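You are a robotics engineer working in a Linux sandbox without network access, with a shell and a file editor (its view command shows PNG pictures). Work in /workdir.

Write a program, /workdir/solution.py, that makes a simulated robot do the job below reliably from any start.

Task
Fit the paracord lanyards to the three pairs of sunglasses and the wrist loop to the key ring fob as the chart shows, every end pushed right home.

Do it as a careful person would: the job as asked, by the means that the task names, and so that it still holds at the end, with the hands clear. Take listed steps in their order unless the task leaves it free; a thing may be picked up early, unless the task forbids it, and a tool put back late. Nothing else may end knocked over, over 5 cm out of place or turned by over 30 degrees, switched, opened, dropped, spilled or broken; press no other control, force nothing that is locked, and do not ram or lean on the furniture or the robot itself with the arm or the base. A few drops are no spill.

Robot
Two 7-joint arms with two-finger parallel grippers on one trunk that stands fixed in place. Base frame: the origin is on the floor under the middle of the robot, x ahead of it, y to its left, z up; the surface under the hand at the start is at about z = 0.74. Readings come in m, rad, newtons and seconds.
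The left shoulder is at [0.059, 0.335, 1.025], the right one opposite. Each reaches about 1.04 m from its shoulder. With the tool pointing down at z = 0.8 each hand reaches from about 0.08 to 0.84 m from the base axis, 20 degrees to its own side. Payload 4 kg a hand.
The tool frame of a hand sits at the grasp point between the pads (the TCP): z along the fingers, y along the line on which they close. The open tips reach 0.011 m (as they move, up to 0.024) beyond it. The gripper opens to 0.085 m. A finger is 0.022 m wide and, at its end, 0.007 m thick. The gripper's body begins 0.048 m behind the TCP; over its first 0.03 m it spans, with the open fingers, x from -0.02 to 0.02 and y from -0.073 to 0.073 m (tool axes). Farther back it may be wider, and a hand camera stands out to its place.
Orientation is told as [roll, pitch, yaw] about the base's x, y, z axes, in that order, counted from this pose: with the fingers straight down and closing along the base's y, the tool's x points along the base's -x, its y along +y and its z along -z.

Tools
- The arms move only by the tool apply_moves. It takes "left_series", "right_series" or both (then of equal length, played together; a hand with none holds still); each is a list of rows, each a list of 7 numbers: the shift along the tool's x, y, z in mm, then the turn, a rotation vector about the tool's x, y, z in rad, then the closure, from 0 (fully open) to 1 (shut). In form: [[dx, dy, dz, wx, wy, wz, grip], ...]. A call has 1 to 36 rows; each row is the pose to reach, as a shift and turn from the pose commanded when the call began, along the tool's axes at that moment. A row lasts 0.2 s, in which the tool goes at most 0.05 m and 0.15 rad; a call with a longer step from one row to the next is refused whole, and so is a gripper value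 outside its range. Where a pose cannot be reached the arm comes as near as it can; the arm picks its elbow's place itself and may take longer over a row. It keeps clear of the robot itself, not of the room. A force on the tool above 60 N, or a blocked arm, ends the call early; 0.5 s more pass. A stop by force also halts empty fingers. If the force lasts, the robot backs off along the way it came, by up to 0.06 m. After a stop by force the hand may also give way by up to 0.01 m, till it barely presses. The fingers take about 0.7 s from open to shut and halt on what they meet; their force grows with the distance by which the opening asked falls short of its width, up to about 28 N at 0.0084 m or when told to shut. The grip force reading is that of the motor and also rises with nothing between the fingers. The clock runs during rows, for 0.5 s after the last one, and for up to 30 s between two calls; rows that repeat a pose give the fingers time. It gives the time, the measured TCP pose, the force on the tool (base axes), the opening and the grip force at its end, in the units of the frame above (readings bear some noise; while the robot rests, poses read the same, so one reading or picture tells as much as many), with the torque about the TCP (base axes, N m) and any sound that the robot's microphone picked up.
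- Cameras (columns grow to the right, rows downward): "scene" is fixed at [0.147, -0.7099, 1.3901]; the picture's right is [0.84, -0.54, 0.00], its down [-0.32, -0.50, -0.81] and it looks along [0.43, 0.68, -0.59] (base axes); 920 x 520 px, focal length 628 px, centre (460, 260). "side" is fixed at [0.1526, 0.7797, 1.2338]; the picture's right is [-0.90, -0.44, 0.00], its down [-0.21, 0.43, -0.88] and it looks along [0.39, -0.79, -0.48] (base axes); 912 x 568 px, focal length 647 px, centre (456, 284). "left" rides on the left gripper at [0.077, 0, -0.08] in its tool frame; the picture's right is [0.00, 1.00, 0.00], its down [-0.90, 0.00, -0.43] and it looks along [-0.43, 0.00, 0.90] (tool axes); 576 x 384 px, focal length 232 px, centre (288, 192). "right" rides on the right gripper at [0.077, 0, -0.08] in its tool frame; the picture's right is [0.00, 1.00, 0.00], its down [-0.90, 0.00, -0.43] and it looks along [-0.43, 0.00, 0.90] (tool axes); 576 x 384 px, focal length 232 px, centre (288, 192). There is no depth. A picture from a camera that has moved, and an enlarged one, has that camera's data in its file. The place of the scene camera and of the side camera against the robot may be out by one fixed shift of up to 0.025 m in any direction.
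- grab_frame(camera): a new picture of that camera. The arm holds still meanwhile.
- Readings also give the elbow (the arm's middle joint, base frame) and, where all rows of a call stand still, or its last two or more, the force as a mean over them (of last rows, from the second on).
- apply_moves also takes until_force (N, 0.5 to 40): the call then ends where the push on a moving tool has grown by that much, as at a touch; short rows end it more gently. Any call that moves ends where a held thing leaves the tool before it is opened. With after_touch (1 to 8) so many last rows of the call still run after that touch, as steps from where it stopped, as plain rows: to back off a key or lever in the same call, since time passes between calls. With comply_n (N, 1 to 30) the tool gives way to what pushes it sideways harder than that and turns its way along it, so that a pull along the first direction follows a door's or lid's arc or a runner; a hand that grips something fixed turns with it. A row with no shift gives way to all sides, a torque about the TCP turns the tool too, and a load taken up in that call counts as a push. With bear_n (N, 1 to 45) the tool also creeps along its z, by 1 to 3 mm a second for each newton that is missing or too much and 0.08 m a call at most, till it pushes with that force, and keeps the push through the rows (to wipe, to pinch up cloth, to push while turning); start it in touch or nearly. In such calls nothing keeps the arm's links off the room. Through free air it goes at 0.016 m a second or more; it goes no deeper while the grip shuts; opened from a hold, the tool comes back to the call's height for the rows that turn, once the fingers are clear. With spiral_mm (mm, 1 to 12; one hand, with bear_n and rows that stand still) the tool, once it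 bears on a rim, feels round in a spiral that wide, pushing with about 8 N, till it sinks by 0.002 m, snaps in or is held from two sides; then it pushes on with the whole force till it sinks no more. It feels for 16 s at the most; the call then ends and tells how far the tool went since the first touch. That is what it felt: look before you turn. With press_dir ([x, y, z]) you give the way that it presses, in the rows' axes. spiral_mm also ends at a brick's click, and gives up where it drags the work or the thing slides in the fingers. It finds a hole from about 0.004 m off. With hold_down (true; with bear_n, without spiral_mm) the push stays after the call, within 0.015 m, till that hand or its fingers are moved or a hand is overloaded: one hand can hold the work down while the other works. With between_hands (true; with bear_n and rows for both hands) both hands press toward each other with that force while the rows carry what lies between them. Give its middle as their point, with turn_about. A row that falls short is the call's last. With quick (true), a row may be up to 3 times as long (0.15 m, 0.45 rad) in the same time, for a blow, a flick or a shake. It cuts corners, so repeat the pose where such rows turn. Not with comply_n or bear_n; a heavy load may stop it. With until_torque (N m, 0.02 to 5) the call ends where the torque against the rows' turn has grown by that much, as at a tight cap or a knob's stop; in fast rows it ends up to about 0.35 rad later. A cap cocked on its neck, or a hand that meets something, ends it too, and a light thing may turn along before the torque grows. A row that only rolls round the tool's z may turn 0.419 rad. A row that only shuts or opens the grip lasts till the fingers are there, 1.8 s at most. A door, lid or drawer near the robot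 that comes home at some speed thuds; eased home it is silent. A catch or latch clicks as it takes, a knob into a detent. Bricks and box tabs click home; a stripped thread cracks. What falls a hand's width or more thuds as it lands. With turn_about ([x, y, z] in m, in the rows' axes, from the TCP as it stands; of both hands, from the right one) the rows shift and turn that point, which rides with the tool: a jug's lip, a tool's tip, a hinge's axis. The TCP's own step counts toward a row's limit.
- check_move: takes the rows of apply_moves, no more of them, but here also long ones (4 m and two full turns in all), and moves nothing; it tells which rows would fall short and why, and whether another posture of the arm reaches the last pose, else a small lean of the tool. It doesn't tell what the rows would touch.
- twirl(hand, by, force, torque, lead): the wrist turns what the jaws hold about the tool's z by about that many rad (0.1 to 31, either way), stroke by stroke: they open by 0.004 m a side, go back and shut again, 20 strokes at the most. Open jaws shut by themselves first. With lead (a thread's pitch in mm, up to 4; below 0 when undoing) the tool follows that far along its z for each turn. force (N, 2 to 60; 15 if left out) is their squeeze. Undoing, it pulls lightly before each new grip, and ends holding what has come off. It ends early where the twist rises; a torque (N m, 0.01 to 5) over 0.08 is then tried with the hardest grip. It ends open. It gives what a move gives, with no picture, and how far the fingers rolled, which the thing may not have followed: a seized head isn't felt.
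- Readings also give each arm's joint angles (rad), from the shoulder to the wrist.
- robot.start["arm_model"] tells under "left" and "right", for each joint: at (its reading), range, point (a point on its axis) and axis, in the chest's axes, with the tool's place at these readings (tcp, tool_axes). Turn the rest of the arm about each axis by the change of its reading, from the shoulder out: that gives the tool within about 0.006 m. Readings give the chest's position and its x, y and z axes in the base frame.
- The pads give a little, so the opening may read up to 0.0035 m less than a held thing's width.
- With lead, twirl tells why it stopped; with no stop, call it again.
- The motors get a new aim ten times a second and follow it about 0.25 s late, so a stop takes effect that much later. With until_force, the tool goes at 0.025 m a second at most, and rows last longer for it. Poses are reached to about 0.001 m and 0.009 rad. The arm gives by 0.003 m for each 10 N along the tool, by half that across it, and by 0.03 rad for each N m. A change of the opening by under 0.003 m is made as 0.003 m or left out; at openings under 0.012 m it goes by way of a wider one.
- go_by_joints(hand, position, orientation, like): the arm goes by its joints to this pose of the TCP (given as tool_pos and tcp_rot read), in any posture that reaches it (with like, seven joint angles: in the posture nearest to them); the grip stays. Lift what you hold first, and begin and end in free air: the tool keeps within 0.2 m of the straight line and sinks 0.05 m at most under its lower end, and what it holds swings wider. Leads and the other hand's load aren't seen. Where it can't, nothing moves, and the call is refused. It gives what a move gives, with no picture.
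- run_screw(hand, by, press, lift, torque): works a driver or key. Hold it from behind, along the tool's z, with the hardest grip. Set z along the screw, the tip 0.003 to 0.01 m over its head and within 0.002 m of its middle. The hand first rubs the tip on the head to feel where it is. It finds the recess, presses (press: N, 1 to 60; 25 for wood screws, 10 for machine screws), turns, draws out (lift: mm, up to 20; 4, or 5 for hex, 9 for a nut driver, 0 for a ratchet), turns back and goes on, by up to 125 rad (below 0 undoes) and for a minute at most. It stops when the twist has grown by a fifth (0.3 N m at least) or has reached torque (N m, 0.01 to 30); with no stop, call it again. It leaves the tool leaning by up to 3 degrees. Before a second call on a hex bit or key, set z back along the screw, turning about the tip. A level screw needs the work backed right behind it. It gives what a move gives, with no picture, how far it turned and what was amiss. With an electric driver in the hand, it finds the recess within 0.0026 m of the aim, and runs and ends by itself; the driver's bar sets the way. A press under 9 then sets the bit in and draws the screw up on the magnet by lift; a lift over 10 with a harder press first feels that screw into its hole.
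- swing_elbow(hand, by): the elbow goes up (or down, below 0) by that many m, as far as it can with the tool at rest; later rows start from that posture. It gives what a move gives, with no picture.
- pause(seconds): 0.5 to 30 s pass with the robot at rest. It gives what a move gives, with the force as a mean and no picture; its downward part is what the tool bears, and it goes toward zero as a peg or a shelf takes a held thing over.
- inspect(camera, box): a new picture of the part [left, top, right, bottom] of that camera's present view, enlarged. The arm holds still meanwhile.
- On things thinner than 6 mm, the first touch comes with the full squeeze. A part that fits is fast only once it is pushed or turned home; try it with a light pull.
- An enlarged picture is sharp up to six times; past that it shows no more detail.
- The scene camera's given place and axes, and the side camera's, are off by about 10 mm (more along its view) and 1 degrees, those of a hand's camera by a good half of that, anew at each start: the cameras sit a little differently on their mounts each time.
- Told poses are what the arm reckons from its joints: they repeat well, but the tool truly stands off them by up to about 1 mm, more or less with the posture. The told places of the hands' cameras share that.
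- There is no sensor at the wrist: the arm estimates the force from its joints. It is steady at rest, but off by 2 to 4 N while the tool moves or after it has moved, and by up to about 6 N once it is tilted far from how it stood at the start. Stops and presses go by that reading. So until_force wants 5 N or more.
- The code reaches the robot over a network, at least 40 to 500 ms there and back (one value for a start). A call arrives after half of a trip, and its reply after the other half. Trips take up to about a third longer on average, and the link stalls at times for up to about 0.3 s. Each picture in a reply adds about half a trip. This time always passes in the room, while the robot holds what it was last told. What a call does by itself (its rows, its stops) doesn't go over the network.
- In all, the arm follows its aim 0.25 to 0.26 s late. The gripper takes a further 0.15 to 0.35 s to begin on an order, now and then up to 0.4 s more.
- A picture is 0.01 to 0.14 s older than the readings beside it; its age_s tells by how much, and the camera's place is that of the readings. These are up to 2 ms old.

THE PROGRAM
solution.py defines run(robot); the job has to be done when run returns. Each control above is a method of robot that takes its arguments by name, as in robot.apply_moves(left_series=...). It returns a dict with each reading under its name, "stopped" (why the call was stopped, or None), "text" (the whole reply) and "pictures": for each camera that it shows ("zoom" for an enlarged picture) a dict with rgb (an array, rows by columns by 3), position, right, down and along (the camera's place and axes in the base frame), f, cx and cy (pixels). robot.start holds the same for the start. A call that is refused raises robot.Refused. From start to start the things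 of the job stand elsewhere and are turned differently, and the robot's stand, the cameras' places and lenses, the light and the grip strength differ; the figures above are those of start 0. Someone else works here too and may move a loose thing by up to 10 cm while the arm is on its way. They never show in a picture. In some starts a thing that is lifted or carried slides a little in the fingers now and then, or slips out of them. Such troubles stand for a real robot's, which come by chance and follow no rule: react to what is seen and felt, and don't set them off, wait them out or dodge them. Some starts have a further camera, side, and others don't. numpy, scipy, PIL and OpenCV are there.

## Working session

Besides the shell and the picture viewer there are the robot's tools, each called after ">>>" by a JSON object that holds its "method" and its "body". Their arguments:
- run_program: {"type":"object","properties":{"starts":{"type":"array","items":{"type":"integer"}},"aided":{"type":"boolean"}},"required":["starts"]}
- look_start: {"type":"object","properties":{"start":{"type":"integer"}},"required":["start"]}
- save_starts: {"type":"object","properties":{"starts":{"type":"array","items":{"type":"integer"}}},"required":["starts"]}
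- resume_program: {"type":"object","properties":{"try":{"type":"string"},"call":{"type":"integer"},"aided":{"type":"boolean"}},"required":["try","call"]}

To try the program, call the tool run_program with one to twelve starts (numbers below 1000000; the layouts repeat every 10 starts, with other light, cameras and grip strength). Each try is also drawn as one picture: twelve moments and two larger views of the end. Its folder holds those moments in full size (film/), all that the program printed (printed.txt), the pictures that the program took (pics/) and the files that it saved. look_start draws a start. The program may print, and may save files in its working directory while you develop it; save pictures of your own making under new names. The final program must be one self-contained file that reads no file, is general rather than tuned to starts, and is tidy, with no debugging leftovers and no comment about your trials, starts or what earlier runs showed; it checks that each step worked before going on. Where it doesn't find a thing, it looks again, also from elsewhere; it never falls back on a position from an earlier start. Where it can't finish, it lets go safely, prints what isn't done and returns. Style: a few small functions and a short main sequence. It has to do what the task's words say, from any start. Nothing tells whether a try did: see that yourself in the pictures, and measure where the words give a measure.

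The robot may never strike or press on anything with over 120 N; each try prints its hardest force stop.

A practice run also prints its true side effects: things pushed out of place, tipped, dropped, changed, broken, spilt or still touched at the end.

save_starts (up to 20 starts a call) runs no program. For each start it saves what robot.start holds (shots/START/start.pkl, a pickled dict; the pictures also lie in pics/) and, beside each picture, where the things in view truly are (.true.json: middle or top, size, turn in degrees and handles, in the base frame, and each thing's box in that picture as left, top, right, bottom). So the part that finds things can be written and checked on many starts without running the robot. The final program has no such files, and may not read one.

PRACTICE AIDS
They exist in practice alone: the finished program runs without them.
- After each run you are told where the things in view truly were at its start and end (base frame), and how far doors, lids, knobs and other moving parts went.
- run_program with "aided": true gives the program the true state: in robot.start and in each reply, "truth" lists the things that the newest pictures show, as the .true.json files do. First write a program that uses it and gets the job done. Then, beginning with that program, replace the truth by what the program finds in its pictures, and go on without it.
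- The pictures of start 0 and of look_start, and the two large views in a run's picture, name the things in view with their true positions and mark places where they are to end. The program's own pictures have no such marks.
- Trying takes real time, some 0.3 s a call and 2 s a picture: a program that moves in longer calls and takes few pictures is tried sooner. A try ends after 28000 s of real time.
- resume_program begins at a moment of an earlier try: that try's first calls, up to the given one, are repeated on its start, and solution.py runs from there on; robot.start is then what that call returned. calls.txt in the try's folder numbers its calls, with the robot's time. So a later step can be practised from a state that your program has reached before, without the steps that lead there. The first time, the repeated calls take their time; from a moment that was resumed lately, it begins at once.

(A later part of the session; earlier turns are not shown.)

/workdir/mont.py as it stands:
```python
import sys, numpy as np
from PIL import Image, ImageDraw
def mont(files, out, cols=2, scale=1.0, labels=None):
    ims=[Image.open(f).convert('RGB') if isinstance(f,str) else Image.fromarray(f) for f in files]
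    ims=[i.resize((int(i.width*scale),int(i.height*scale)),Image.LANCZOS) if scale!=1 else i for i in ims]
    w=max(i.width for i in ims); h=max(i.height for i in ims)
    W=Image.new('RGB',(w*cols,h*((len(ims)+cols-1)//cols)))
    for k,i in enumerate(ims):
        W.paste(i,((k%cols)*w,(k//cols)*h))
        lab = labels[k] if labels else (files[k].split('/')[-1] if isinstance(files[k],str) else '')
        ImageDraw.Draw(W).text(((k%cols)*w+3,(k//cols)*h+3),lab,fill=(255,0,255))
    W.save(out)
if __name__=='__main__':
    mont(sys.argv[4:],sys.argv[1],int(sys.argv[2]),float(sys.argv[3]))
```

>>> {"method": "run_program", "body": {"starts": [107,117,126,129,132,133,110,111]}}

```text
start 107: the program ran to its end; ended at 997 s after 569 calls; force stops 0; side effects: none; picture: runs/030_start107/film.png
truly, at the start (base frame, m): orange lanyard cord middle [0.682, 0.334, 0.743]; orange cord sleeve middle [0.833, 0.334, 0.746], turned -89.0 degrees; orange cord plug middle [0.533, 0.329, 0.746], turned -89.0 degrees; orange lanyard cord middle [0.717, 0.269, 0.743]; orange cord plug middle [0.568, 0.27, 0.746], turned -91.0 degrees; orange cord sleeve middle [0.867, 0.266, 0.746], turned -91.0 degrees; blue lanyard cord middle [0.668, 0.249, 0.743]; blue cord sleeve middle [0.818, 0.25, 0.746], turned -90.0 degrees; blue cord plug middle [0.519, 0.25, 0.746], turned -90.0 degrees; blue lanyard cord middle [0.682, 0.204, 0.743]; blue cord plug middle [0.533, 0.208, 0.746], turned -92.0 degrees; blue cord sleeve middle [0.833, 0.198, 0.746], turned -92.0 degrees; green lanyard cord middle [0.707, -0.33, 0.743]; green cord sleeve middle [0.858, -0.332, 0.746], turned -91.0 degrees; green cord plug middle [0.558, -0.327, 0.746], turned -91.0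 degrees; green lanyard cord middle [0.641, -0.428, 0.743]
truly, at the end (base frame, m): orange lanyard cord middle [0.545, 0.142, 0.752]; orange cord sleeve middle [0.616, 0.167, 0.78], turned -87.0 degrees; orange cord plug middle [0.621, 0.123, 0.76], turned 91.0 degrees; orange lanyard cord middle [0.553, 0.075, 0.751]; orange cord plug middle [0.621, 0.098, 0.76], turned 91.0 degrees; orange cord sleeve middle [0.615, 0.055, 0.78], turned 83.0 degrees; blue lanyard cord middle [0.543, -0.001, 0.752]; blue cord sleeve middle [0.613, 0.016, 0.78], turned 53.0 degrees; blue cord plug middle [0.621, -0.025, 0.76], turned 91.0 degrees; blue lanyard cord middle [0.555, -0.065, 0.751]; blue cord plug middle [0.621, -0.05, 0.76], turned 93.0 degrees; blue cord sleeve middle [0.617, -0.096, 0.779], turned 91.0 degrees; green lanyard cord middle [0.569, -0.192, 0.751]; green cord sleeve middle [0.607, -0.139, 0.78], turned 99.0 degrees; green cord plug middle [0.621, -0.171, 0.76], turned 89.0 degrees; green lanyard cord middle [0.545, -0.227, 0.749]
right hand: the end is not between the fingers
right hand: the right green sleeve did not snap home
right hand: no cord lies where it can be taken
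right hand: no cord lies where it can be taken
right hand: no cord lies where it can be taken
right hand: no cord lies where it can be taken
right hand: no cord lies where it can be taken
right hand: no cord lies where it can be taken
right hand: no cord lies where it can be taken
Not fitted: right green sleeve

start 117: the program ran to its end; ended at 912 s after 558 calls; force stops 0; side effects: none; picture: runs/030_start117/film.png
truly, at the start (base frame, m): orange lanyard cord middle [0.682, 0.334, 0.743]; orange cord sleeve middle [0.833, 0.334, 0.746], turned -89.0 degrees; orange cord plug middle [0.533, 0.329, 0.746], turned -89.0 degrees; orange lanyard cord middle [0.717, 0.269, 0.743]; orange cord plug middle [0.568, 0.27, 0.746], turned -91.0 degrees; orange cord sleeve middle [0.867, 0.266, 0.746], turned -91.0 degrees; blue lanyard cord middle [0.668, 0.249, 0.743]; blue cord sleeve middle [0.818, 0.25, 0.746], turned -90.0 degrees; blue cord plug middle [0.519, 0.25, 0.746], turned -90.0 degrees; blue lanyard cord middle [0.682, 0.204, 0.743]; blue cord plug middle [0.533, 0.208, 0.746], turned -92.0 degrees; blue cord sleeve middle [0.833, 0.198, 0.746], turned -92.0 degrees; green lanyard cord middle [0.707, -0.33, 0.743]; green cord sleeve middle [0.858, -0.332, 0.746], turned -91.0 degrees; green cord plug middle [0.558, -0.327, 0.746], turned -91.0 degrees; green lanyard cord middle [0.641, -0.428, 0.743]
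truly, at the end (base frame, m): orange lanyard cord middle [0.682, 0.334, 0.743]; orange cord sleeve middle [0.833, 0.334, 0.746], turned -89.0 degrees; orange cord plug middle [0.533, 0.329, 0.746], turned -89.0 degrees; orange lanyard cord middle [0.571, 0.026, 0.747]; orange cord plug middle [0.619, 0.098, 0.76], turned 93.0 degrees; orange cord sleeve middle [0.605, 0.038, 0.746], turned -52.0 degrees; blue lanyard cord middle [0.559, -0.008, 0.75]; blue cord sleeve middle [0.614, 0.018, 0.78], turned 87.0 degrees; blue cord plug middle [0.621, -0.023, 0.76], turned 88.0 degrees; blue lanyard cord middle [0.555, -0.067, 0.751]; blue cord plug middle [0.621, -0.048, 0.76], turned 89.0 degrees; blue cord sleeve middle [0.616, -0.095, 0.78], turned -108.0 degrees; green lanyard cord middle [0.554, -0.134, 0.751]; green cord sleeve middle [0.613, -0.131, 0.78], turned 79.0 degrees; green cord plug middle [0.621, -0.173, 0.76], turned 90.0 degrees; green lanyard cord middle [0.554, -0.229, 0.751]
left hand: the right orange sleeve did not snap home
left hand: no cord lies where it can be taken
left hand: no cord lies where it can be taken
left hand: no cord lies where it can be taken
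left hand: no cord lies where it can be taken
left hand: no cord lies where it can be taken
left hand: no cord lies where it can be taken
right hand: the end is not between the fingers
Not fitted: right orange sleeve, left orange plug, left orange sleeve

start 126: the program ran to its end; ended at 885 s after 498 calls; force stops 0; side effects: none; picture: runs/030_start126/film.png
truly, at the start (base frame, m): orange lanyard cord middle [0.736, 0.337, 0.743]; orange cord sleeve middle [0.887, 0.332, 0.746], turned -91.0 degrees; orange cord plug middle [0.587, 0.337, 0.746], turned -91.0 degrees; orange lanyard cord middle [0.665, 0.403, 0.743]; orange cord plug middle [0.516, 0.402, 0.746], turned -90.0 degrees; orange cord sleeve middle [0.816, 0.403, 0.746], turned -90.0 degrees; blue lanyard cord middle [0.612, 0.378, 0.743]; blue cord sleeve middle [0.762, 0.365, 0.746], turned -96.0 degrees; blue cord plug middle [0.464, 0.395, 0.746], turned -96.0 degrees; blue lanyard cord middle [0.67, 0.311, 0.743]; blue cord plug middle [0.521, 0.315, 0.746], turned -92.0 degrees; blue cord sleeve middle [0.82, 0.304, 0.746], turned -92.0 degrees; green lanyard cord middle [0.657, -0.299, 0.743]; green cord sleeve middle [0.797, -0.352, 0.746], turned -111.0 degrees; green cord plug middle [0.518, -0.245, 0.746], turned -111.0 degrees; green lanyard cord middle [0.676, -0.301, 0.743]
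truly, at the end (base frame, m): orange lanyard cord middle [0.504, 0.185, 0.751]; orange cord sleeve middle [0.563, 0.156, 0.78], turned 92.0 degrees; orange cord plug middle [0.571, 0.198, 0.76], turned 92.0 degrees; orange lanyard cord middle [0.497, 0.233, 0.753]; orange cord plug middle [0.571, 0.223, 0.76], turned 92.0 degrees; orange cord sleeve middle [0.567, 0.268, 0.78], turned -73.0 degrees; blue lanyard cord middle [0.495, 0.099, 0.752]; blue cord sleeve middle [0.566, 0.119, 0.78], turned -31.0 degrees; blue cord plug middle [0.571, 0.076, 0.76], turned 90.0 degrees; blue lanyard cord middle [0.504, 0.037, 0.751]; blue cord plug middle [0.571, 0.051, 0.76], turned 90.0 degrees; blue cord sleeve middle [0.565, 0.007, 0.78], turned 110.0 degrees; green lanyard cord middle [0.502, -0.058, 0.751]; green cord sleeve middle [0.564, -0.03, 0.78], turned 89.0 degrees; green cord plug middle [0.571, -0.073, 0.76], turned 90.0 degrees; green lanyard cord middle [0.495, -0.12, 0.752]
right hand: the end is not between the fingers
All ends are home.

start 129: the program ran to its end; ended at 1055 s after 578 calls; force stops 0; side effects: none; picture: runs/030_start129/film.png
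truly, at the start (base frame, m): orange lanyard cord middle [0.603, 0.33, 0.743]; orange cord sleeve middle [0.753, 0.319, 0.746], turned -93.0 degrees; orange cord plug middle [0.454, 0.336, 0.746], turned -93.0 degrees; orange lanyard cord middle [0.624, 0.291, 0.743]; orange cord plug middle [0.475, 0.305, 0.746], turned -96.0 degrees; orange cord sleeve middle [0.773, 0.274, 0.746], turned -96.0 degrees; blue lanyard cord middle [0.667, 0.238, 0.744]; blue cord sleeve middle [0.807, 0.213, 0.746], turned -95.0 degrees; blue cord plug middle [0.531, 0.246, 0.746], turned -89.0 degrees; blue lanyard cord middle [0.61, 0.224, 0.743]; blue cord plug middle [0.462, 0.214, 0.746], turned -87.0 degrees; blue cord sleeve middle [0.759, 0.232, 0.746], turned -85.0 degrees; green lanyard cord middle [0.61, -0.382, 0.747]; green cord sleeve middle [0.697, -0.375, 0.746], turned -82.0 degrees; green cord plug middle [0.505, -0.363, 0.746], turned -94.0 degrees; green lanyard cord middle [0.543, -0.359, 0.743]
truly, at the end (base frame, m): orange lanyard cord middle [0.445, 0.147, 0.752]; orange cord sleeve middle [0.516, 0.167, 0.78], turned -59.0 degrees; orange cord plug middle [0.521, 0.123, 0.76], turned 91.0 degrees; orange lanyard cord middle [0.454, 0.082, 0.751]; orange cord plug middle [0.521, 0.098, 0.76], turned 92.0 degrees; orange cord sleeve middle [0.514, 0.055, 0.78], turned 89.0 degrees; blue lanyard cord middle [0.667, 0.233, 0.743]; blue cord sleeve middle [0.806, 0.213, 0.746], turned -95.0 degrees; blue cord plug middle [0.531, 0.246, 0.746], turned -89.0 degrees; blue lanyard cord middle [0.429, -0.075, 0.746]; blue cord plug middle [0.521, -0.05, 0.76], turned 90.0 degrees; blue cord sleeve middle [0.464, -0.106, 0.746], turned -88.0 degrees; green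 lanyard cord middle [0.445, -0.218, 0.752]; green cord sleeve middle [0.517, -0.242, 0.78], turned -102.0 degrees; green cord plug middle [0.521, -0.196, 0.76], turned 89.0 degrees; green lanyard cord middle [0.461, -0.17, 0.751]
left hand: the right blue sleeve did not snap home
left hand: the right blue sleeve did not snap home
left hand: the right blue sleeve did not snap home
left hand: no cord lies where it can be taken
left hand: the right blue sleeve did not snap home
left hand: the right blue sleeve did not snap home
left hand: the right blue sleeve did not snap home
left hand: no cord lies where it can be taken
Not fitted: right blue sleeve, left blue plug, left blue sleeve

start 132: the program ran to its end; ended at 899 s after 478 calls; force stops 0; side effects: none; picture: runs/030_start132/film.png
truly, at the start (base frame, m): orange lanyard cord middle [0.557, 0.391, 0.743]; orange cord sleeve middle [0.707, 0.383, 0.746], turned -92.0 degrees; orange cord plug middle [0.407, 0.395, 0.746], turned -92.0 degrees; orange lanyard cord middle [0.634, 0.244, 0.743]; orange cord plug middle [0.484, 0.246, 0.746], turned -91.0 degrees; orange cord sleeve middle [0.784, 0.24, 0.746], turned -91.0 degrees; blue lanyard cord middle [0.555, 0.335, 0.743]; blue cord sleeve middle [0.704, 0.313, 0.746], turned -99.0 degrees; blue cord plug middle [0.408, 0.359, 0.746], turned -99.0 degrees; blue lanyard cord middle [0.623, 0.275, 0.743]; blue cord plug middle [0.474, 0.274, 0.746], turned -90.0 degrees; blue cord sleeve middle [0.774, 0.274, 0.746], turned -90.0 degrees; green lanyard cord middle [0.599, -0.288, 0.743]; green cord sleeve middle [0.749, -0.294, 0.746], turned -93.0 degrees; green cord plug middle [0.45, -0.279, 0.746], turned -93.0 degrees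; green lanyard cord middle [0.541, -0.315, 0.743]
truly, at the end (base frame, m): orange lanyard cord middle [0.557, 0.391, 0.743]; orange cord sleeve middle [0.707, 0.383, 0.746], turned -92.0 degrees; orange cord plug middle [0.407, 0.395, 0.746], turned -92.0 degrees; orange lanyard cord middle [0.469, 0.08, 0.746]; orange cord plug middle [0.52, 0.147, 0.76], turned 96.0 degrees; orange cord sleeve middle [0.506, 0.075, 0.746], turned 43.0 degrees; blue lanyard cord middle [0.46, 0.03, 0.75]; blue cord sleeve middle [0.516, 0.07, 0.78], turned -82.0 degrees; blue cord plug middle [0.521, 0.025, 0.76], turned 90.0 degrees; blue lanyard cord middle [0.453, -0.011, 0.752]; blue cord plug middle [0.521, 0.0, 0.76], turned 90.0 degrees; blue cord sleeve middle [0.514, -0.042, 0.78], turned 88.0 degrees; green lanyard cord middle [0.452, -0.096, 0.751]; green cord sleeve middle [0.514, -0.08, 0.78], turned 72.0 degrees; green cord plug middle [0.521, -0.122, 0.76], turned 90.0 degrees; green lanyard cord middle [0.446, -0.175, 0.752]
left hand: the right orange sleeve did not snap home
left hand: no cord lies where it can be taken
left hand: no cord lies where it can be taken
left hand: no cord lies where it can be taken
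left hand: no cord lies where it can be taken
left hand: no cord lies where it can be taken
left hand: no cord lies where it can be taken
Not fitted: right orange sleeve, left orange plug, left orange sleeve

start 133: the program ran to its end; ended at 725 s after 463 calls; force stops 0; side effects: none; picture: runs/030_start133/film.png
truly, at the start (base frame, m): orange lanyard cord middle [0.601, 0.336, 0.743]; orange cord sleeve middle [0.749, 0.344, 0.746], turned -95.0 degrees; orange cord plug middle [0.453, 0.329, 0.746], turned -86.0 degrees; orange lanyard cord middle [0.502, 0.382, 0.743]; orange cord plug middle [0.353, 0.384, 0.746], turned -91.0 degrees; orange cord sleeve middle [0.652, 0.379, 0.746], turned -90.0 degrees; blue lanyard cord middle [0.536, 0.358, 0.744]; blue cord sleeve middle [0.658, 0.403, 0.749], turned 4.0 degrees; blue cord plug middle [0.389, 0.349, 0.746], turned -78.0 degrees; blue lanyard cord middle [0.538, 0.291, 0.743]; blue cord plug middle [0.389, 0.292, 0.746], turned -90.0 degrees; blue cord sleeve middle [0.688, 0.289, 0.746], turned -90.0 degrees; green lanyard cord middle [0.515, -0.248, 0.743]; green cord sleeve middle [0.665, -0.257, 0.746], turned -94.0 degrees; green cord plug middle [0.366, -0.237, 0.746], turned -94.0 degrees; green lanyard cord middle [0.641, -0.292, 0.743]
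truly, at the end (base frame, m): orange lanyard cord middle [0.395, 0.249, 0.751]; orange cord sleeve middle [0.466, 0.269, 0.78], turned 88.0 degrees; orange cord plug middle [0.471, 0.224, 0.76], turned 90.0 degrees; orange lanyard cord middle [0.395, 0.177, 0.752]; orange cord plug middle [0.471, 0.199, 0.76], turned -152.0 degrees; orange cord sleeve middle [0.464, 0.157, 0.78], turned -91.0 degrees; blue lanyard cord middle [0.396, 0.102, 0.752]; blue cord sleeve middle [0.467, 0.121, 0.78], turned -85.0 degrees; blue cord plug middle [0.471, 0.076, 0.76], turned 91.0 degrees; blue lanyard cord middle [0.404, 0.039, 0.751]; blue cord plug middle [0.471, 0.051, 0.76], turned 90.0 degrees; blue cord sleeve middle [0.463, 0.009, 0.78], turned 106.0 degrees; green lanyard cord middle [0.402, -0.061, 0.751]; green cord sleeve middle [0.464, -0.03, 0.779], turned 82.0 degrees; green cord plug middle [0.471, -0.072, 0.76], turned 88.0 degrees; green lanyard cord middle [0.395, -0.123, 0.752]
All ends are home.

start 110: the program ran to its end; ended at 754 s after 480 calls; force stops 0; side effects: none; picture: runs/030_start110/film.png
truly, at the start (base frame, m): orange lanyard cord middle [0.498, 0.394, 0.743]; orange cord sleeve middle [0.648, 0.385, 0.746], turned -93.0 degrees; orange cord plug middle [0.349, 0.399, 0.746], turned -93.0 degrees; orange lanyard cord middle [0.618, 0.249, 0.744]; orange cord plug middle [0.478, 0.285, 0.746], turned -125.0 degrees; orange cord sleeve middle [0.763, 0.213, 0.746], turned -104.0 degrees; blue lanyard cord middle [0.449, 0.261, 0.747]; blue cord sleeve middle [0.554, 0.27, 0.746], turned -76.0 degrees; blue cord plug middle [0.43, 0.199, 0.746], turned 36.0 degrees; blue lanyard cord middle [0.521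, 0.285, 0.743]; blue cord plug middle [0.424, 0.254, 0.746], turned -55.0 degrees; blue cord sleeve middle [0.625, 0.292, 0.746], turned -86.0 degrees; green lanyard cord middle [0.492, -0.301, 0.743]; green cord sleeve middle [0.642, -0.304, 0.746], turned -92.0 degrees; green cord plug middle [0.343, -0.296, 0.746], turned -92.0 degrees; green lanyard cord middle [0.594, -0.369, 0.743]
truly, at the end (base frame, m): orange lanyard cord middle [0.396, 0.198, 0.751]; orange cord sleeve middle [0.467, 0.219, 0.78], turned -71.0 degrees; orange cord plug middle [0.471, 0.173, 0.76], turned 90.0 degrees; orange lanyard cord middle [0.402, 0.134, 0.751]; orange cord plug middle [0.471, 0.148, 0.76], turned 90.0 degrees; orange cord sleeve middle [0.463, 0.107, 0.78], turned 87.0 degrees; blue lanyard cord middle [0.402, -0.015, 0.751]; blue cord sleeve middle [0.464, -0.043, 0.78], turned -91.0 degrees; blue cord plug middle [0.471, 0.0, 0.76], turned 91.0 degrees; blue lanyard cord middle [0.396, 0.048, 0.752]; blue cord plug middle [0.471, 0.025, 0.76], turned 74.0 degrees; blue cord sleeve middle [0.466, 0.069, 0.78], turned -90.0 degrees; green lanyard cord middle [0.411, -0.127, 0.751]; green cord sleeve middle [0.464, -0.08, 0.78], turned 89.0 degrees; green cord plug middle [0.471, -0.122, 0.76], turned 89.0 degrees; green lanyard cord middle [0.397, -0.17, 0.758]
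All ends are home.

start 111: the program ran to its end; ended at 805 s after 499 calls; force stops 0; side effects: none; picture: runs/030_start111/film.png
truly, at the start (base frame, m): orange lanyard cord middle [0.554, 0.288, 0.743]; orange cord sleeve middle [0.705, 0.282, 0.746], turned -91.0 degrees; orange cord plug middle [0.405, 0.29, 0.746], turned -91.0 degrees; orange lanyard cord middle [0.659, 0.164, 0.744]; orange cord plug middle [0.52, 0.182, 0.746], turned -103.0 degrees; orange cord sleeve middle [0.795, 0.132, 0.746], turned -96.0 degrees; blue lanyard cord middle [0.554, 0.239, 0.743]; blue cord sleeve middle [0.704, 0.25, 0.746], turned -86.0 degrees; blue cord plug middle [0.405, 0.231, 0.746], turned -86.0 degrees; blue lanyard cord middle [0.641, 0.154, 0.743]; blue cord plug middle [0.493, 0.147, 0.746], turned -88.0 degrees; blue cord sleeve middle [0.791, 0.16, 0.746], turned -87.0 degrees; green lanyard cord middle [0.701, -0.418, 0.746]; green cord sleeve middle [0.799, -0.378, 0.746], turned -91.0 degrees; green cord plug middle [0.707, -0.406, 0.747], turned 25.0 degrees; green lanyard cord middle [0.551, -0.406, 0.743]
truly, at the end (base frame, m): orange lanyard cord middle [0.446, 0.094, 0.751]; orange cord sleeve middle [0.516, 0.117, 0.78], turned -76.0 degrees; orange cord plug middle [0.521, 0.073, 0.76], turned 92.0 degrees; orange lanyard cord middle [0.452, 0.025, 0.751]; orange cord plug middle [0.521, 0.048, 0.76], turned 93.0 degrees; orange cord sleeve middle [0.514, 0.005, 0.78], turned 87.0 degrees; blue lanyard cord middle [0.449, -0.138, 0.752]; blue cord sleeve middle [0.517, -0.146, 0.779], turned -88.0 degrees; blue cord plug middle [0.521, -0.101, 0.76], turned 90.0 degrees; blue lanyard cord middle [0.444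, -0.056, 0.752]; blue cord plug middle [0.521, -0.075, 0.76], turned 91.0 degrees; blue cord sleeve middle [0.513, -0.034, 0.78], turned -65.0 degrees; green lanyard cord middle [0.449, -0.261, 0.754]; green cord sleeve middle [0.52, -0.297, 0.779], turned -86.0 degrees; green cord plug middle [0.521, -0.247, 0.76], turned -91.0 degrees; green lanyard cord middle [0.453, -0.216, 0.751]
right hand: the right green sleeve did not snap home
All ends are home.
```

```bash
cd /workdir; for s in 117 132 107; do echo "=== $s"; grep -n "sleeve did not snap" -m1 -B10 -A11 runs/030_start$s/log.txt | cut -c1-165; done; echo === 129;  grep -n "> fit_second_end (right blue" -m1 -A62 runs/030_start129/log.txt | grep -v "see_block\|> put_down" | cut -c1-150
```

```text
=== 117
60-c171 > fit_second_end (right orange sleeve, right orange plug)
61-   c173 t299 move l [-56.2 250.2 206.3] err [ 3.2  0.3 -0.3] yaw-0.01 w17.6 F [ 0.3 -1.  -1.3] 
62-survey [174] op[-80 365]-179/1.00c0.00 os[-77 207]93/0.97c0.00
63-survey [174, 176] op[-80 365]-179/1.00c0.00 os[-77 207]93/0.97c0.00
64-survey [174, 176, 178] op[-80 365]-179/1.00c0.00 os[-77 207]93/0.97c0.00
65-c180 < see_socket F[-8.6 92.3 40. ]0
66-   c184 t314 move l [-76.8 221.7  25.9] err [-0.3 -0.4 -0.2] yaw1.59 w17.6 F [ 0.3 -0.8  0.7] 
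67-c188 > push_home (F[-34.6  92.2  60. ]0, right orange sleeve)
68-   c189 t322 move l [-34.7  92.2  60. ] err [0.1 0.  0. ] yaw-0.01 w12.0 F [-0.8  0.6  0.2] 
69-   c191 t327 move l [-19.   88.4  56.3] err [34.4  3.8  3.7] yaw-0.02 w12.0 F [-3.3 -0.9  0.4]  stopped in row 23 (left hand): FORCE
70:!! left hand: the right orange sleeve did not snap home
71-c192 > put_down ()
72-   c195 t332 move l [-63.7  92.6  27.7] err [-1.3 -0.3 -2. ] yaw-0.02 w12.0 F [-0.9  0.9  4.8] 
73-c201 > fit_second_end (right orange sleeve, right orange plug)
74-survey [203] op[-80 366]-179/1.00c0.00 os[-77  92]-10/0.91c0.11X
75-survey [203, 205] op[-79 366]-178/1.00c0.00 os[-77  92]-10/0.91c0.11X
76-survey [203, 205, 207] op[-79 366]-178/1.00c0.00 os[-77  92]-10/0.97c0.13X
77-c207 > draw_end (survey, paths, [  0.  135.5  20. ])
78-c207 > take_cord (<filter object at 0x7fa5dbde8220>)
79-   c211 t364 move l [-145.6   78.9   34.8] err [-0.2 -0.4  0.9] yaw5.53 w18.0 F [-1.4 -0.6  0.6] 
80-   c212 t368 move l [-145.7   78.3   23.8] err [-0.1  0.2 -4.1] yaw5.54 w18.0 F [-0.7 -1.4  1.8]  stopped in row 17 (left hand): FORCE
81-c214 < take_cord P(F[-145.8   78.5    6. ]-42 s116 p0.0 c0.18)
=== 132
57-   c168 t322 move l [-19.5 135.4  38.8] err [ 5.1 -0.1  2.4] yaw-0.00 w12.0 F [-9.8  0.6 -0.7] 
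58-   c169 t324 move l [-14.9 135.6  39.8] err [50.5 -0.3  1.4] yaw-0.00 w12.0 F [-3.3  0.2  0.4]  heard: snap stopped in row 9 (left hand): FORCE
59-c171 < fit_first_end right orange plug
60-c171 > fit_second_end (right orange sleeve, right orange plug)
61-survey [174] op[-105  382]179/1.00c0.07X os[-77 288]86/0.97c0.00
62-c176 < see_socket F[-8.9 92.1 40. ]0
63-   c180 t343 move l [-75.3 300.7  25.8] err [-0.2  0.5 -0.1] yaw1.49 w17.6 F [-0.1 -0.6  0.9] 
64-c184 > push_home (F[-34.9  92.1  60. ]0, right orange sleeve)
65-   c185 t353 move l [-35.3  92.1  60.3] err [ 0.4 -0.  -0.3] yaw-0.00 w12.0 F [-2.   0.7  0.3] 
66-   c187 t360 move l [-11.4  91.1  60.1] err [26.5  0.9 -0.1] yaw-0.02 w12.0 F [-3.8 -0.3  0.1]  stopped in row 28 (left hand): FORCE
67:!! left hand: the right orange sleeve did not snap home
68-c188 > put_down ()
69-   c191 t366 move l [-63.6  91.6  25.7] err [-1.4  0.5  0. ] yaw-0.02 w12.0 F [-1.5  0.1  3.2] 
70-c197 > fit_second_end (right orange sleeve, right orange plug)
71-survey [199] op[-105  383]-179/1.00c0.07X os[-76  94]-7/0.94c0.03X
72-c199 > draw_end (survey, paths, [  0.  135.5  20. ])
73-c199 > take_cord (<filter object at 0x7f9890626890>)
74-   c203 t396 move l [-138.6  127.8   36.1] err [ 0.6  1.1 -0.4] yaw5.34 w18.0 F [-0.8 -0.5  2. ] 
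75-   c204 t400 move l [-138.5  127.2   23.8] err [ 0.5  1.7 -4.1] yaw5.35 w18.0 F [-1.5  0.6  1.3]  stopped in row 17 (left hand): FORCE
76-c206 < take_cord P(F[-138.   128.9    6. ]-54 s136 p0.0 c0.18)
77-   c208 t408 move l [-47.9  16.7  36.6] err [ -1.  -10.9   0.2] yaw5.35 w2.4 F [-2.3 13.5  3.8] 
78-c210 > fit_second_end (right orange sleeve, right orange plug)
=== 107
151-   c432 t773 move r [ -13.5 -160.4   40.5] err [49.   0.4  0.6] yaw0.01 w12.0 F [-1.   0.3  0.2]  heard: snap stopped in row 8 (right hand): FORCE
152-c434 < fit_first_end right green plug
153-c434 > fit_second_end (right green sleeve, right green plug)
154-   c436 t779 move r [ -55.6 -276.1  206.1] err [ 2.6  0.6 -0.1] yaw0.00 w18.0 F [2.7 0.1 0.4] 
155-survey [437] yp[ -39 -424]116/1.00c0.00 gs[ -96 -336]-92/0.98c0.00
156-c439 < see_socket F[ -12.5 -201.2   40. ]0
157-   c443 t790 move r [ -96.5 -348.3   25.2] err [-0.1 -0.2  0.5] yaw-1.60 w18.0 F [ 1.5 -0.4  1.7] 
158-c447 > push_home (F[ -38.5 -201.2   59.5]0, right green sleeve)
159-   c448 t798 move r [ -37.8 -201.8   59.9] err [-0.6  0.6 -0.4] yaw0.00 w12.0 F [ 1.4 -1.4  0.7] 
160-   c450 t804 move r [ -17.6 -201.3   59.4] err [29.2  0.1  0.1] yaw-0.00 w12.0 F [1.1 0.1 1.1]  stopped in row 22 (right hand): FORCE
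161:!! right hand: the right green sleeve did not snap home
162-c451 > put_down ()
163-   c454 t810 move r [ -64.7 -199.5   29.8] err [-0.3 -1.8 -4.1] yaw-0.00 w12.0 F [ 0.3 -0.6  7.7] 
164-   c455 t812 let_go r [ -64.4 -199.7   30.6] err [-0.6 -1.6 -4.9] yaw-0.00 w18.4 F [ 1.3 -0.1 -0.3] 
165-   c459 t818 move r [-179.3 -324.6  307.2] err [3.4 2.1 2.1] yaw0.00 w18.4 F [ 1.2  0.3 -0.3] 
166-c460 > fit_second_end (right green sleeve, right green plug)
167-survey [462] yp[ -40 -424]116/1.00c0.00 gs[ -74 -200]-8/0.95c0.15X
168-c462 > draw_end (survey, paths, [   0.  -160.5   20. ])
169-c462 > take_cord (<filter object at 0x7f6a682cf670>)
170-!! right hand: no cord lies where it can be taken
171-c462 > put_down ()
172-c466 > fit_second_end (right green sleeve, right green plug)
=== 129
23:c65 > fit_second_end (right blue sleeve, right blue plug)
24-survey [68] bp[ 19 284]-176/0.99c0.00 bs[-73 140]89/0.97c0.00
25-c70 < see_socket F[ -8.1 -56.4  40. ]0
26-   c74 t138 move l [-71.8 152.7  26. ] err [-1.  -0.  -0.3] yaw1.56 w17.6 F [-1.4 -2.3 -0.8] 
27-c78 > push_home (F[-34.1 -56.4  60.1]0, right blue sleeve)
28-   c79 t148 move l [-33.6 -56.3  60.4] err [-0.6 -0.1 -0.3] yaw-0.00 w12.0 F [-2.  -0.7  0.2] 
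29-   c81 t153 move l [-21.2 -59.4  58.6] err [37.1  3.   1.5] yaw-0.02 w12.0 F [-4.  -1.8 -2.1]  stopped in row 21 (left hand): FORCE
30-!! left hand: the right blue sleeve did not snap home
32-   c85 t159 move l [-64.  -56.5  25.8] err [-1.   0.1 -0.1] yaw-0.02 w12.0 F [-1.2 -1.  -0.5] 
33-c91 > fit_second_end (right blue sleeve, right blue plug)
34-survey [93] bp[ 19 284]-177/0.99c0.00 bs[-75 -56]-5/0.92c0.00
35-c95 < see_socket F[ -1.3 -65.   40. ]0
36-   c99 t184 move l [-62.1 -57.5  25.2] err [0.4 0.4 0.5] yaw-0.08 w18.0 F [-2.1 -1.6 -1.1] 
37-c103 > push_home (F[-27.3 -65.   59.1]0, right blue sleeve)
38-   c104 t192 move l [-27.5 -65.2  58.3] err [0.2 0.2 0.8] yaw-0.00 w12.0 F [ 0.4 -1.5 -1.8] 
39-   c106 t197 move l [-11.6 -66.   58.4] err [34.3  1.   0.7] yaw-0.01 w12.0 F [ 0.4 -1.1 -1.8]  stopped in row 21 (left hand): FORCE
40-!! left hand: the right blue sleeve did not snap home
42-   c110 t203 move l [-65.2 -64.4  25.2] err [ 0.2 -0.6  0.5] yaw-0.01 w12.0 F [-1.2 -2.6 -1.9] 
43-   c115 t214 move l [-82.2 398.5 308.3] err [ 4.3 -1.3  1.2] yaw0.00 w18.0 F [-2.7 -2.6 -2.2] 
44-c116 > fit_second_end (right blue sleeve, right blue plug)
45-survey [118] bp[ 19 284]-177/1.00c0.00 bs[-78 -63]-6/0.94c0.00
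46-c120 < see_socket F[  2.1 -68.2  40. ]0
47-   c124 t228 move l [-62.9 -64.7  25.3] err [-0.8  0.1  0.4] yaw-0.11 w18.0 F [-0.7 -2.1 -1.4] 
48-c128 > push_home (F[-23.9 -68.2  59.1]0, right blue sleeve)
49-   c129 t235 move l [-23.3 -68.1  58.7] err [-0.6 -0.1  0.4] yaw-0.00 w12.0 F [ 0.8 -0.1 -1.4] 
50-   c131 t241 move l [ -7.1 -67.3  58.2] err [33.2 -1.   0.9] yaw-0.01 w12.0 F [-2.   1.9 -1.4]  stopped in row 22 (left hand): FORCE
51-!! left hand: the right blue sleeve did not snap home
53-   c135 t247 move l [-64.1 -69.2  24.9] err [-0.9  1.   0.8] yaw-0.01 w12.0 F [-0.8 -2.   0. ] 
54-   c140 t257 move l [-82.6 398.5 304.9] err [ 4.7 -1.3  4.6] yaw0.00 w18.0 F [-1.  -1.8 -1.7] 
55-c141 > fit_second_end (right blue sleeve, right blue plug)
56-survey [143] bp[ 19 284]-177/1.00c0.00
57-survey [143, 145] op[-58 373]178/1.00c0.00 op[-37 340]175/1.00c0.00 bp[ 19 283]-178/1.00c0.00
58-survey [143, 145, 147] op[-58 373]178/1.00c0.00 op[-37 340]175/1.00c0.00 bp[ 19 283]-178/1.00c0.00 bs[-77 -69]-6/0.98c0.29X
59-c147 > draw_end (survey, paths, [ -0.  -12.5  20. ])
60-c147 > take_cord (<filter object at 0x7fa9a3e02440>)
61-!! left hand: no cord lies where it can be taken
63-c151 > fit_second_end (right blue sleeve, right blue plug)
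64-survey [153] bp[ 19 284]-176/0.99c0.00 bs[-77 -69]-6/0.94c0.00
65-c155 < see_socket F[  3.5 -68.9  40. ]0
66-   c159 t290 move l [-63.8 -71.2  25.1] err [-0.2  0.6  0.6] yaw-0.11 w18.0 F [-1.7 -2.  -2.1] 
67-c163 > push_home (F[-22.5 -68.9  59.4]0, right blue sleeve)
68-   c164 t297 move l [-22.  -69.7  59.2] err [-0.5  0.8  0.2] yaw-0.00 w12.0 F [-1.6 -1.  -1.9] 
69-   c166 t302 move l [ -7.7 -67.8  58.6] err [35.2 -1.1  0.8] yaw-0.00 w12.0 F [-6.8  1.4 -2.2]  stopped in row 20 (left hand): FORCE
70-!! left hand: the right blue sleeve did not snap home
72-   c170 t308 move l [-64.  -71.2  25.4] err [-1.   2.3  0.3] yaw-0.00 w12.0 F [-0.2 -1.4 -3.1] 
73-   c175 t318 move l [-79.2 397.  306.8] err [1.3 0.2 2.7] yaw0.00 w18.0 F [-1.2 -0.7 -0.1] 
74-c176 > fit_second_end (right blue sleeve, right blue plug)
75-survey [178] bp[ 19 284]-176/1.00c0.00
76-survey [178, 180] op[-58 373]177/1.00c0.00 op[-37 341]175/1.00c0.00 bp[ 19 283]-178/1.00c0.00
77-survey [178, 180, 182] op[-58 373]177/1.00c0.00 op[-37 341]175/1.00c0.00 bp[ 19 283]-178/1.00c0.00 bs[-77 -70]-5/0.98c0.00
78-c184 < see_socket F[  3.6 -68.8  40. ]0
79-   c188 t337 move l [-63.5 -72.1  25.4] err [-0.1  0.5  0.3] yaw-0.10 w18.0 F [-1.7 -0.4 -2.2] 
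80-c192 > push_home (F[-22.4 -68.8  59.5]0, right blue sleeve)
81-   c193 t344 move l [-22.1 -69.4  58.8] err [-0.3  0.6  0.7] yaw-0.00 w12.0 F [-1.1 -1.9 -1.6] 
82-   c195 t350 move l [ -7.5 -67.7  58.7] err [35.1 -1.2  0.8] yaw-0.01 w12.0 F [-4.7  0.8 -0.9]  stopped in row 20 (left hand): FORCE
83-!! left hand: the right blue sleeve did not snap home
85-   c199 t356 move l [-63.3 -70.2  25.4] err [-1.7  1.4  0.3] yaw-0.01 w12.0 F [-2.5 -1.  -0.7] 
```

```bash
cd /workdir/runs; ls 030_start117/?1[89]* 030_start132/?1[789]* 030_start107/?4[3-6]* 030_start129/?0[6-9]* 030_start129/?1[0-2]* | tr '\n' ' '; grep -n "sleeve did not snap" -m1 -B7 030_start111/log.txt | cut -c1-165; cd ..; python3 mont.py v/m.png 4 0.66 runs/030_start117/{d180*,d182*,h18*,h190*} runs/030_start132/{d176*,d178*,h18*} runs/030_start107/{d439*,d441*,h44*} runs/030_start129/{d070*,d072*,h07*,h080*}
```

```text
030_start107/d437_add.jpg 030_start107/d439_see_socket.jpg 030_start107/d441_take_end.jpg 030_start107/d462_add.jpg 030_start107/d468_add.jpg 030_start107/h445_take_end.jpg 030_start107/h449_push_home.jpg 030_start117/d180_see_socket.jpg 030_start117/d182_take_end.jpg 030_start117/h186_take_end.jpg 030_start117/h190_push_home.jpg 030_start129/d068_add.jpg 030_start129/d070_see_socket.jpg 030_start129/d072_take_end.jpg 030_start129/d093_add.jpg 030_start129/d095_see_socket.jpg 030_start129/d097_take_end.jpg 030_start129/d118_add.jpg 030_start129/d120_see_socket.jpg 030_start129/d122_take_end.jpg 030_start129/h076_take_end.jpg 030_start129/h080_push_home.jpg 030_start129/h101_take_end.jpg 030_start129/h105_push_home.jpg 030_start129/h126_take_end.jpg 030_start132/d174_add.jpg 030_start132/d176_see_socket.jpg 030_start132/d178_take_end.jpg 030_start132/d199_add.jpg 030_start132/h182_take_end.jpg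 030_start132/h186_push_home.jpg 140-   c390 t640 move r [ -55.2 -274.7  207.2] err [ 2.2 -0.8 -1.2] yaw-0.00 w17.6 F [-0.6  1.3  0.7] 
141-survey [391] yp[   0 -419]-166/0.99c0.00 gs[ -69 -315]-88/0.97c0.00
142-c393 < see_socket F[ -12.  -198.2   40. ]0
143-   c397 t650 move r [ -68.1 -327.4   26.1] err [-0.  -0.2 -0.4] yaw-1.53 w17.6 F [-0.1 -0.7  1.5] 
144-c401 > push_home (F[ -38.  -198.2   60.1]0, right green sleeve)
145-   c402 t658 move r [ -38.4 -198.    60.5] err [ 0.4 -0.2 -0.4] yaw-0.00 w12.0 F [-0.6  0.7  1. ] 
146-   c404 t665 move r [ -11.6 -197.8   59.5] err [23.6 -0.4  0.6] yaw-0.01 w12.0 F [-2.7 -0.1 -1.3]  stopped in row 29 (right hand): FORCE
147:!! right hand: the right green sleeve did not snap home
```

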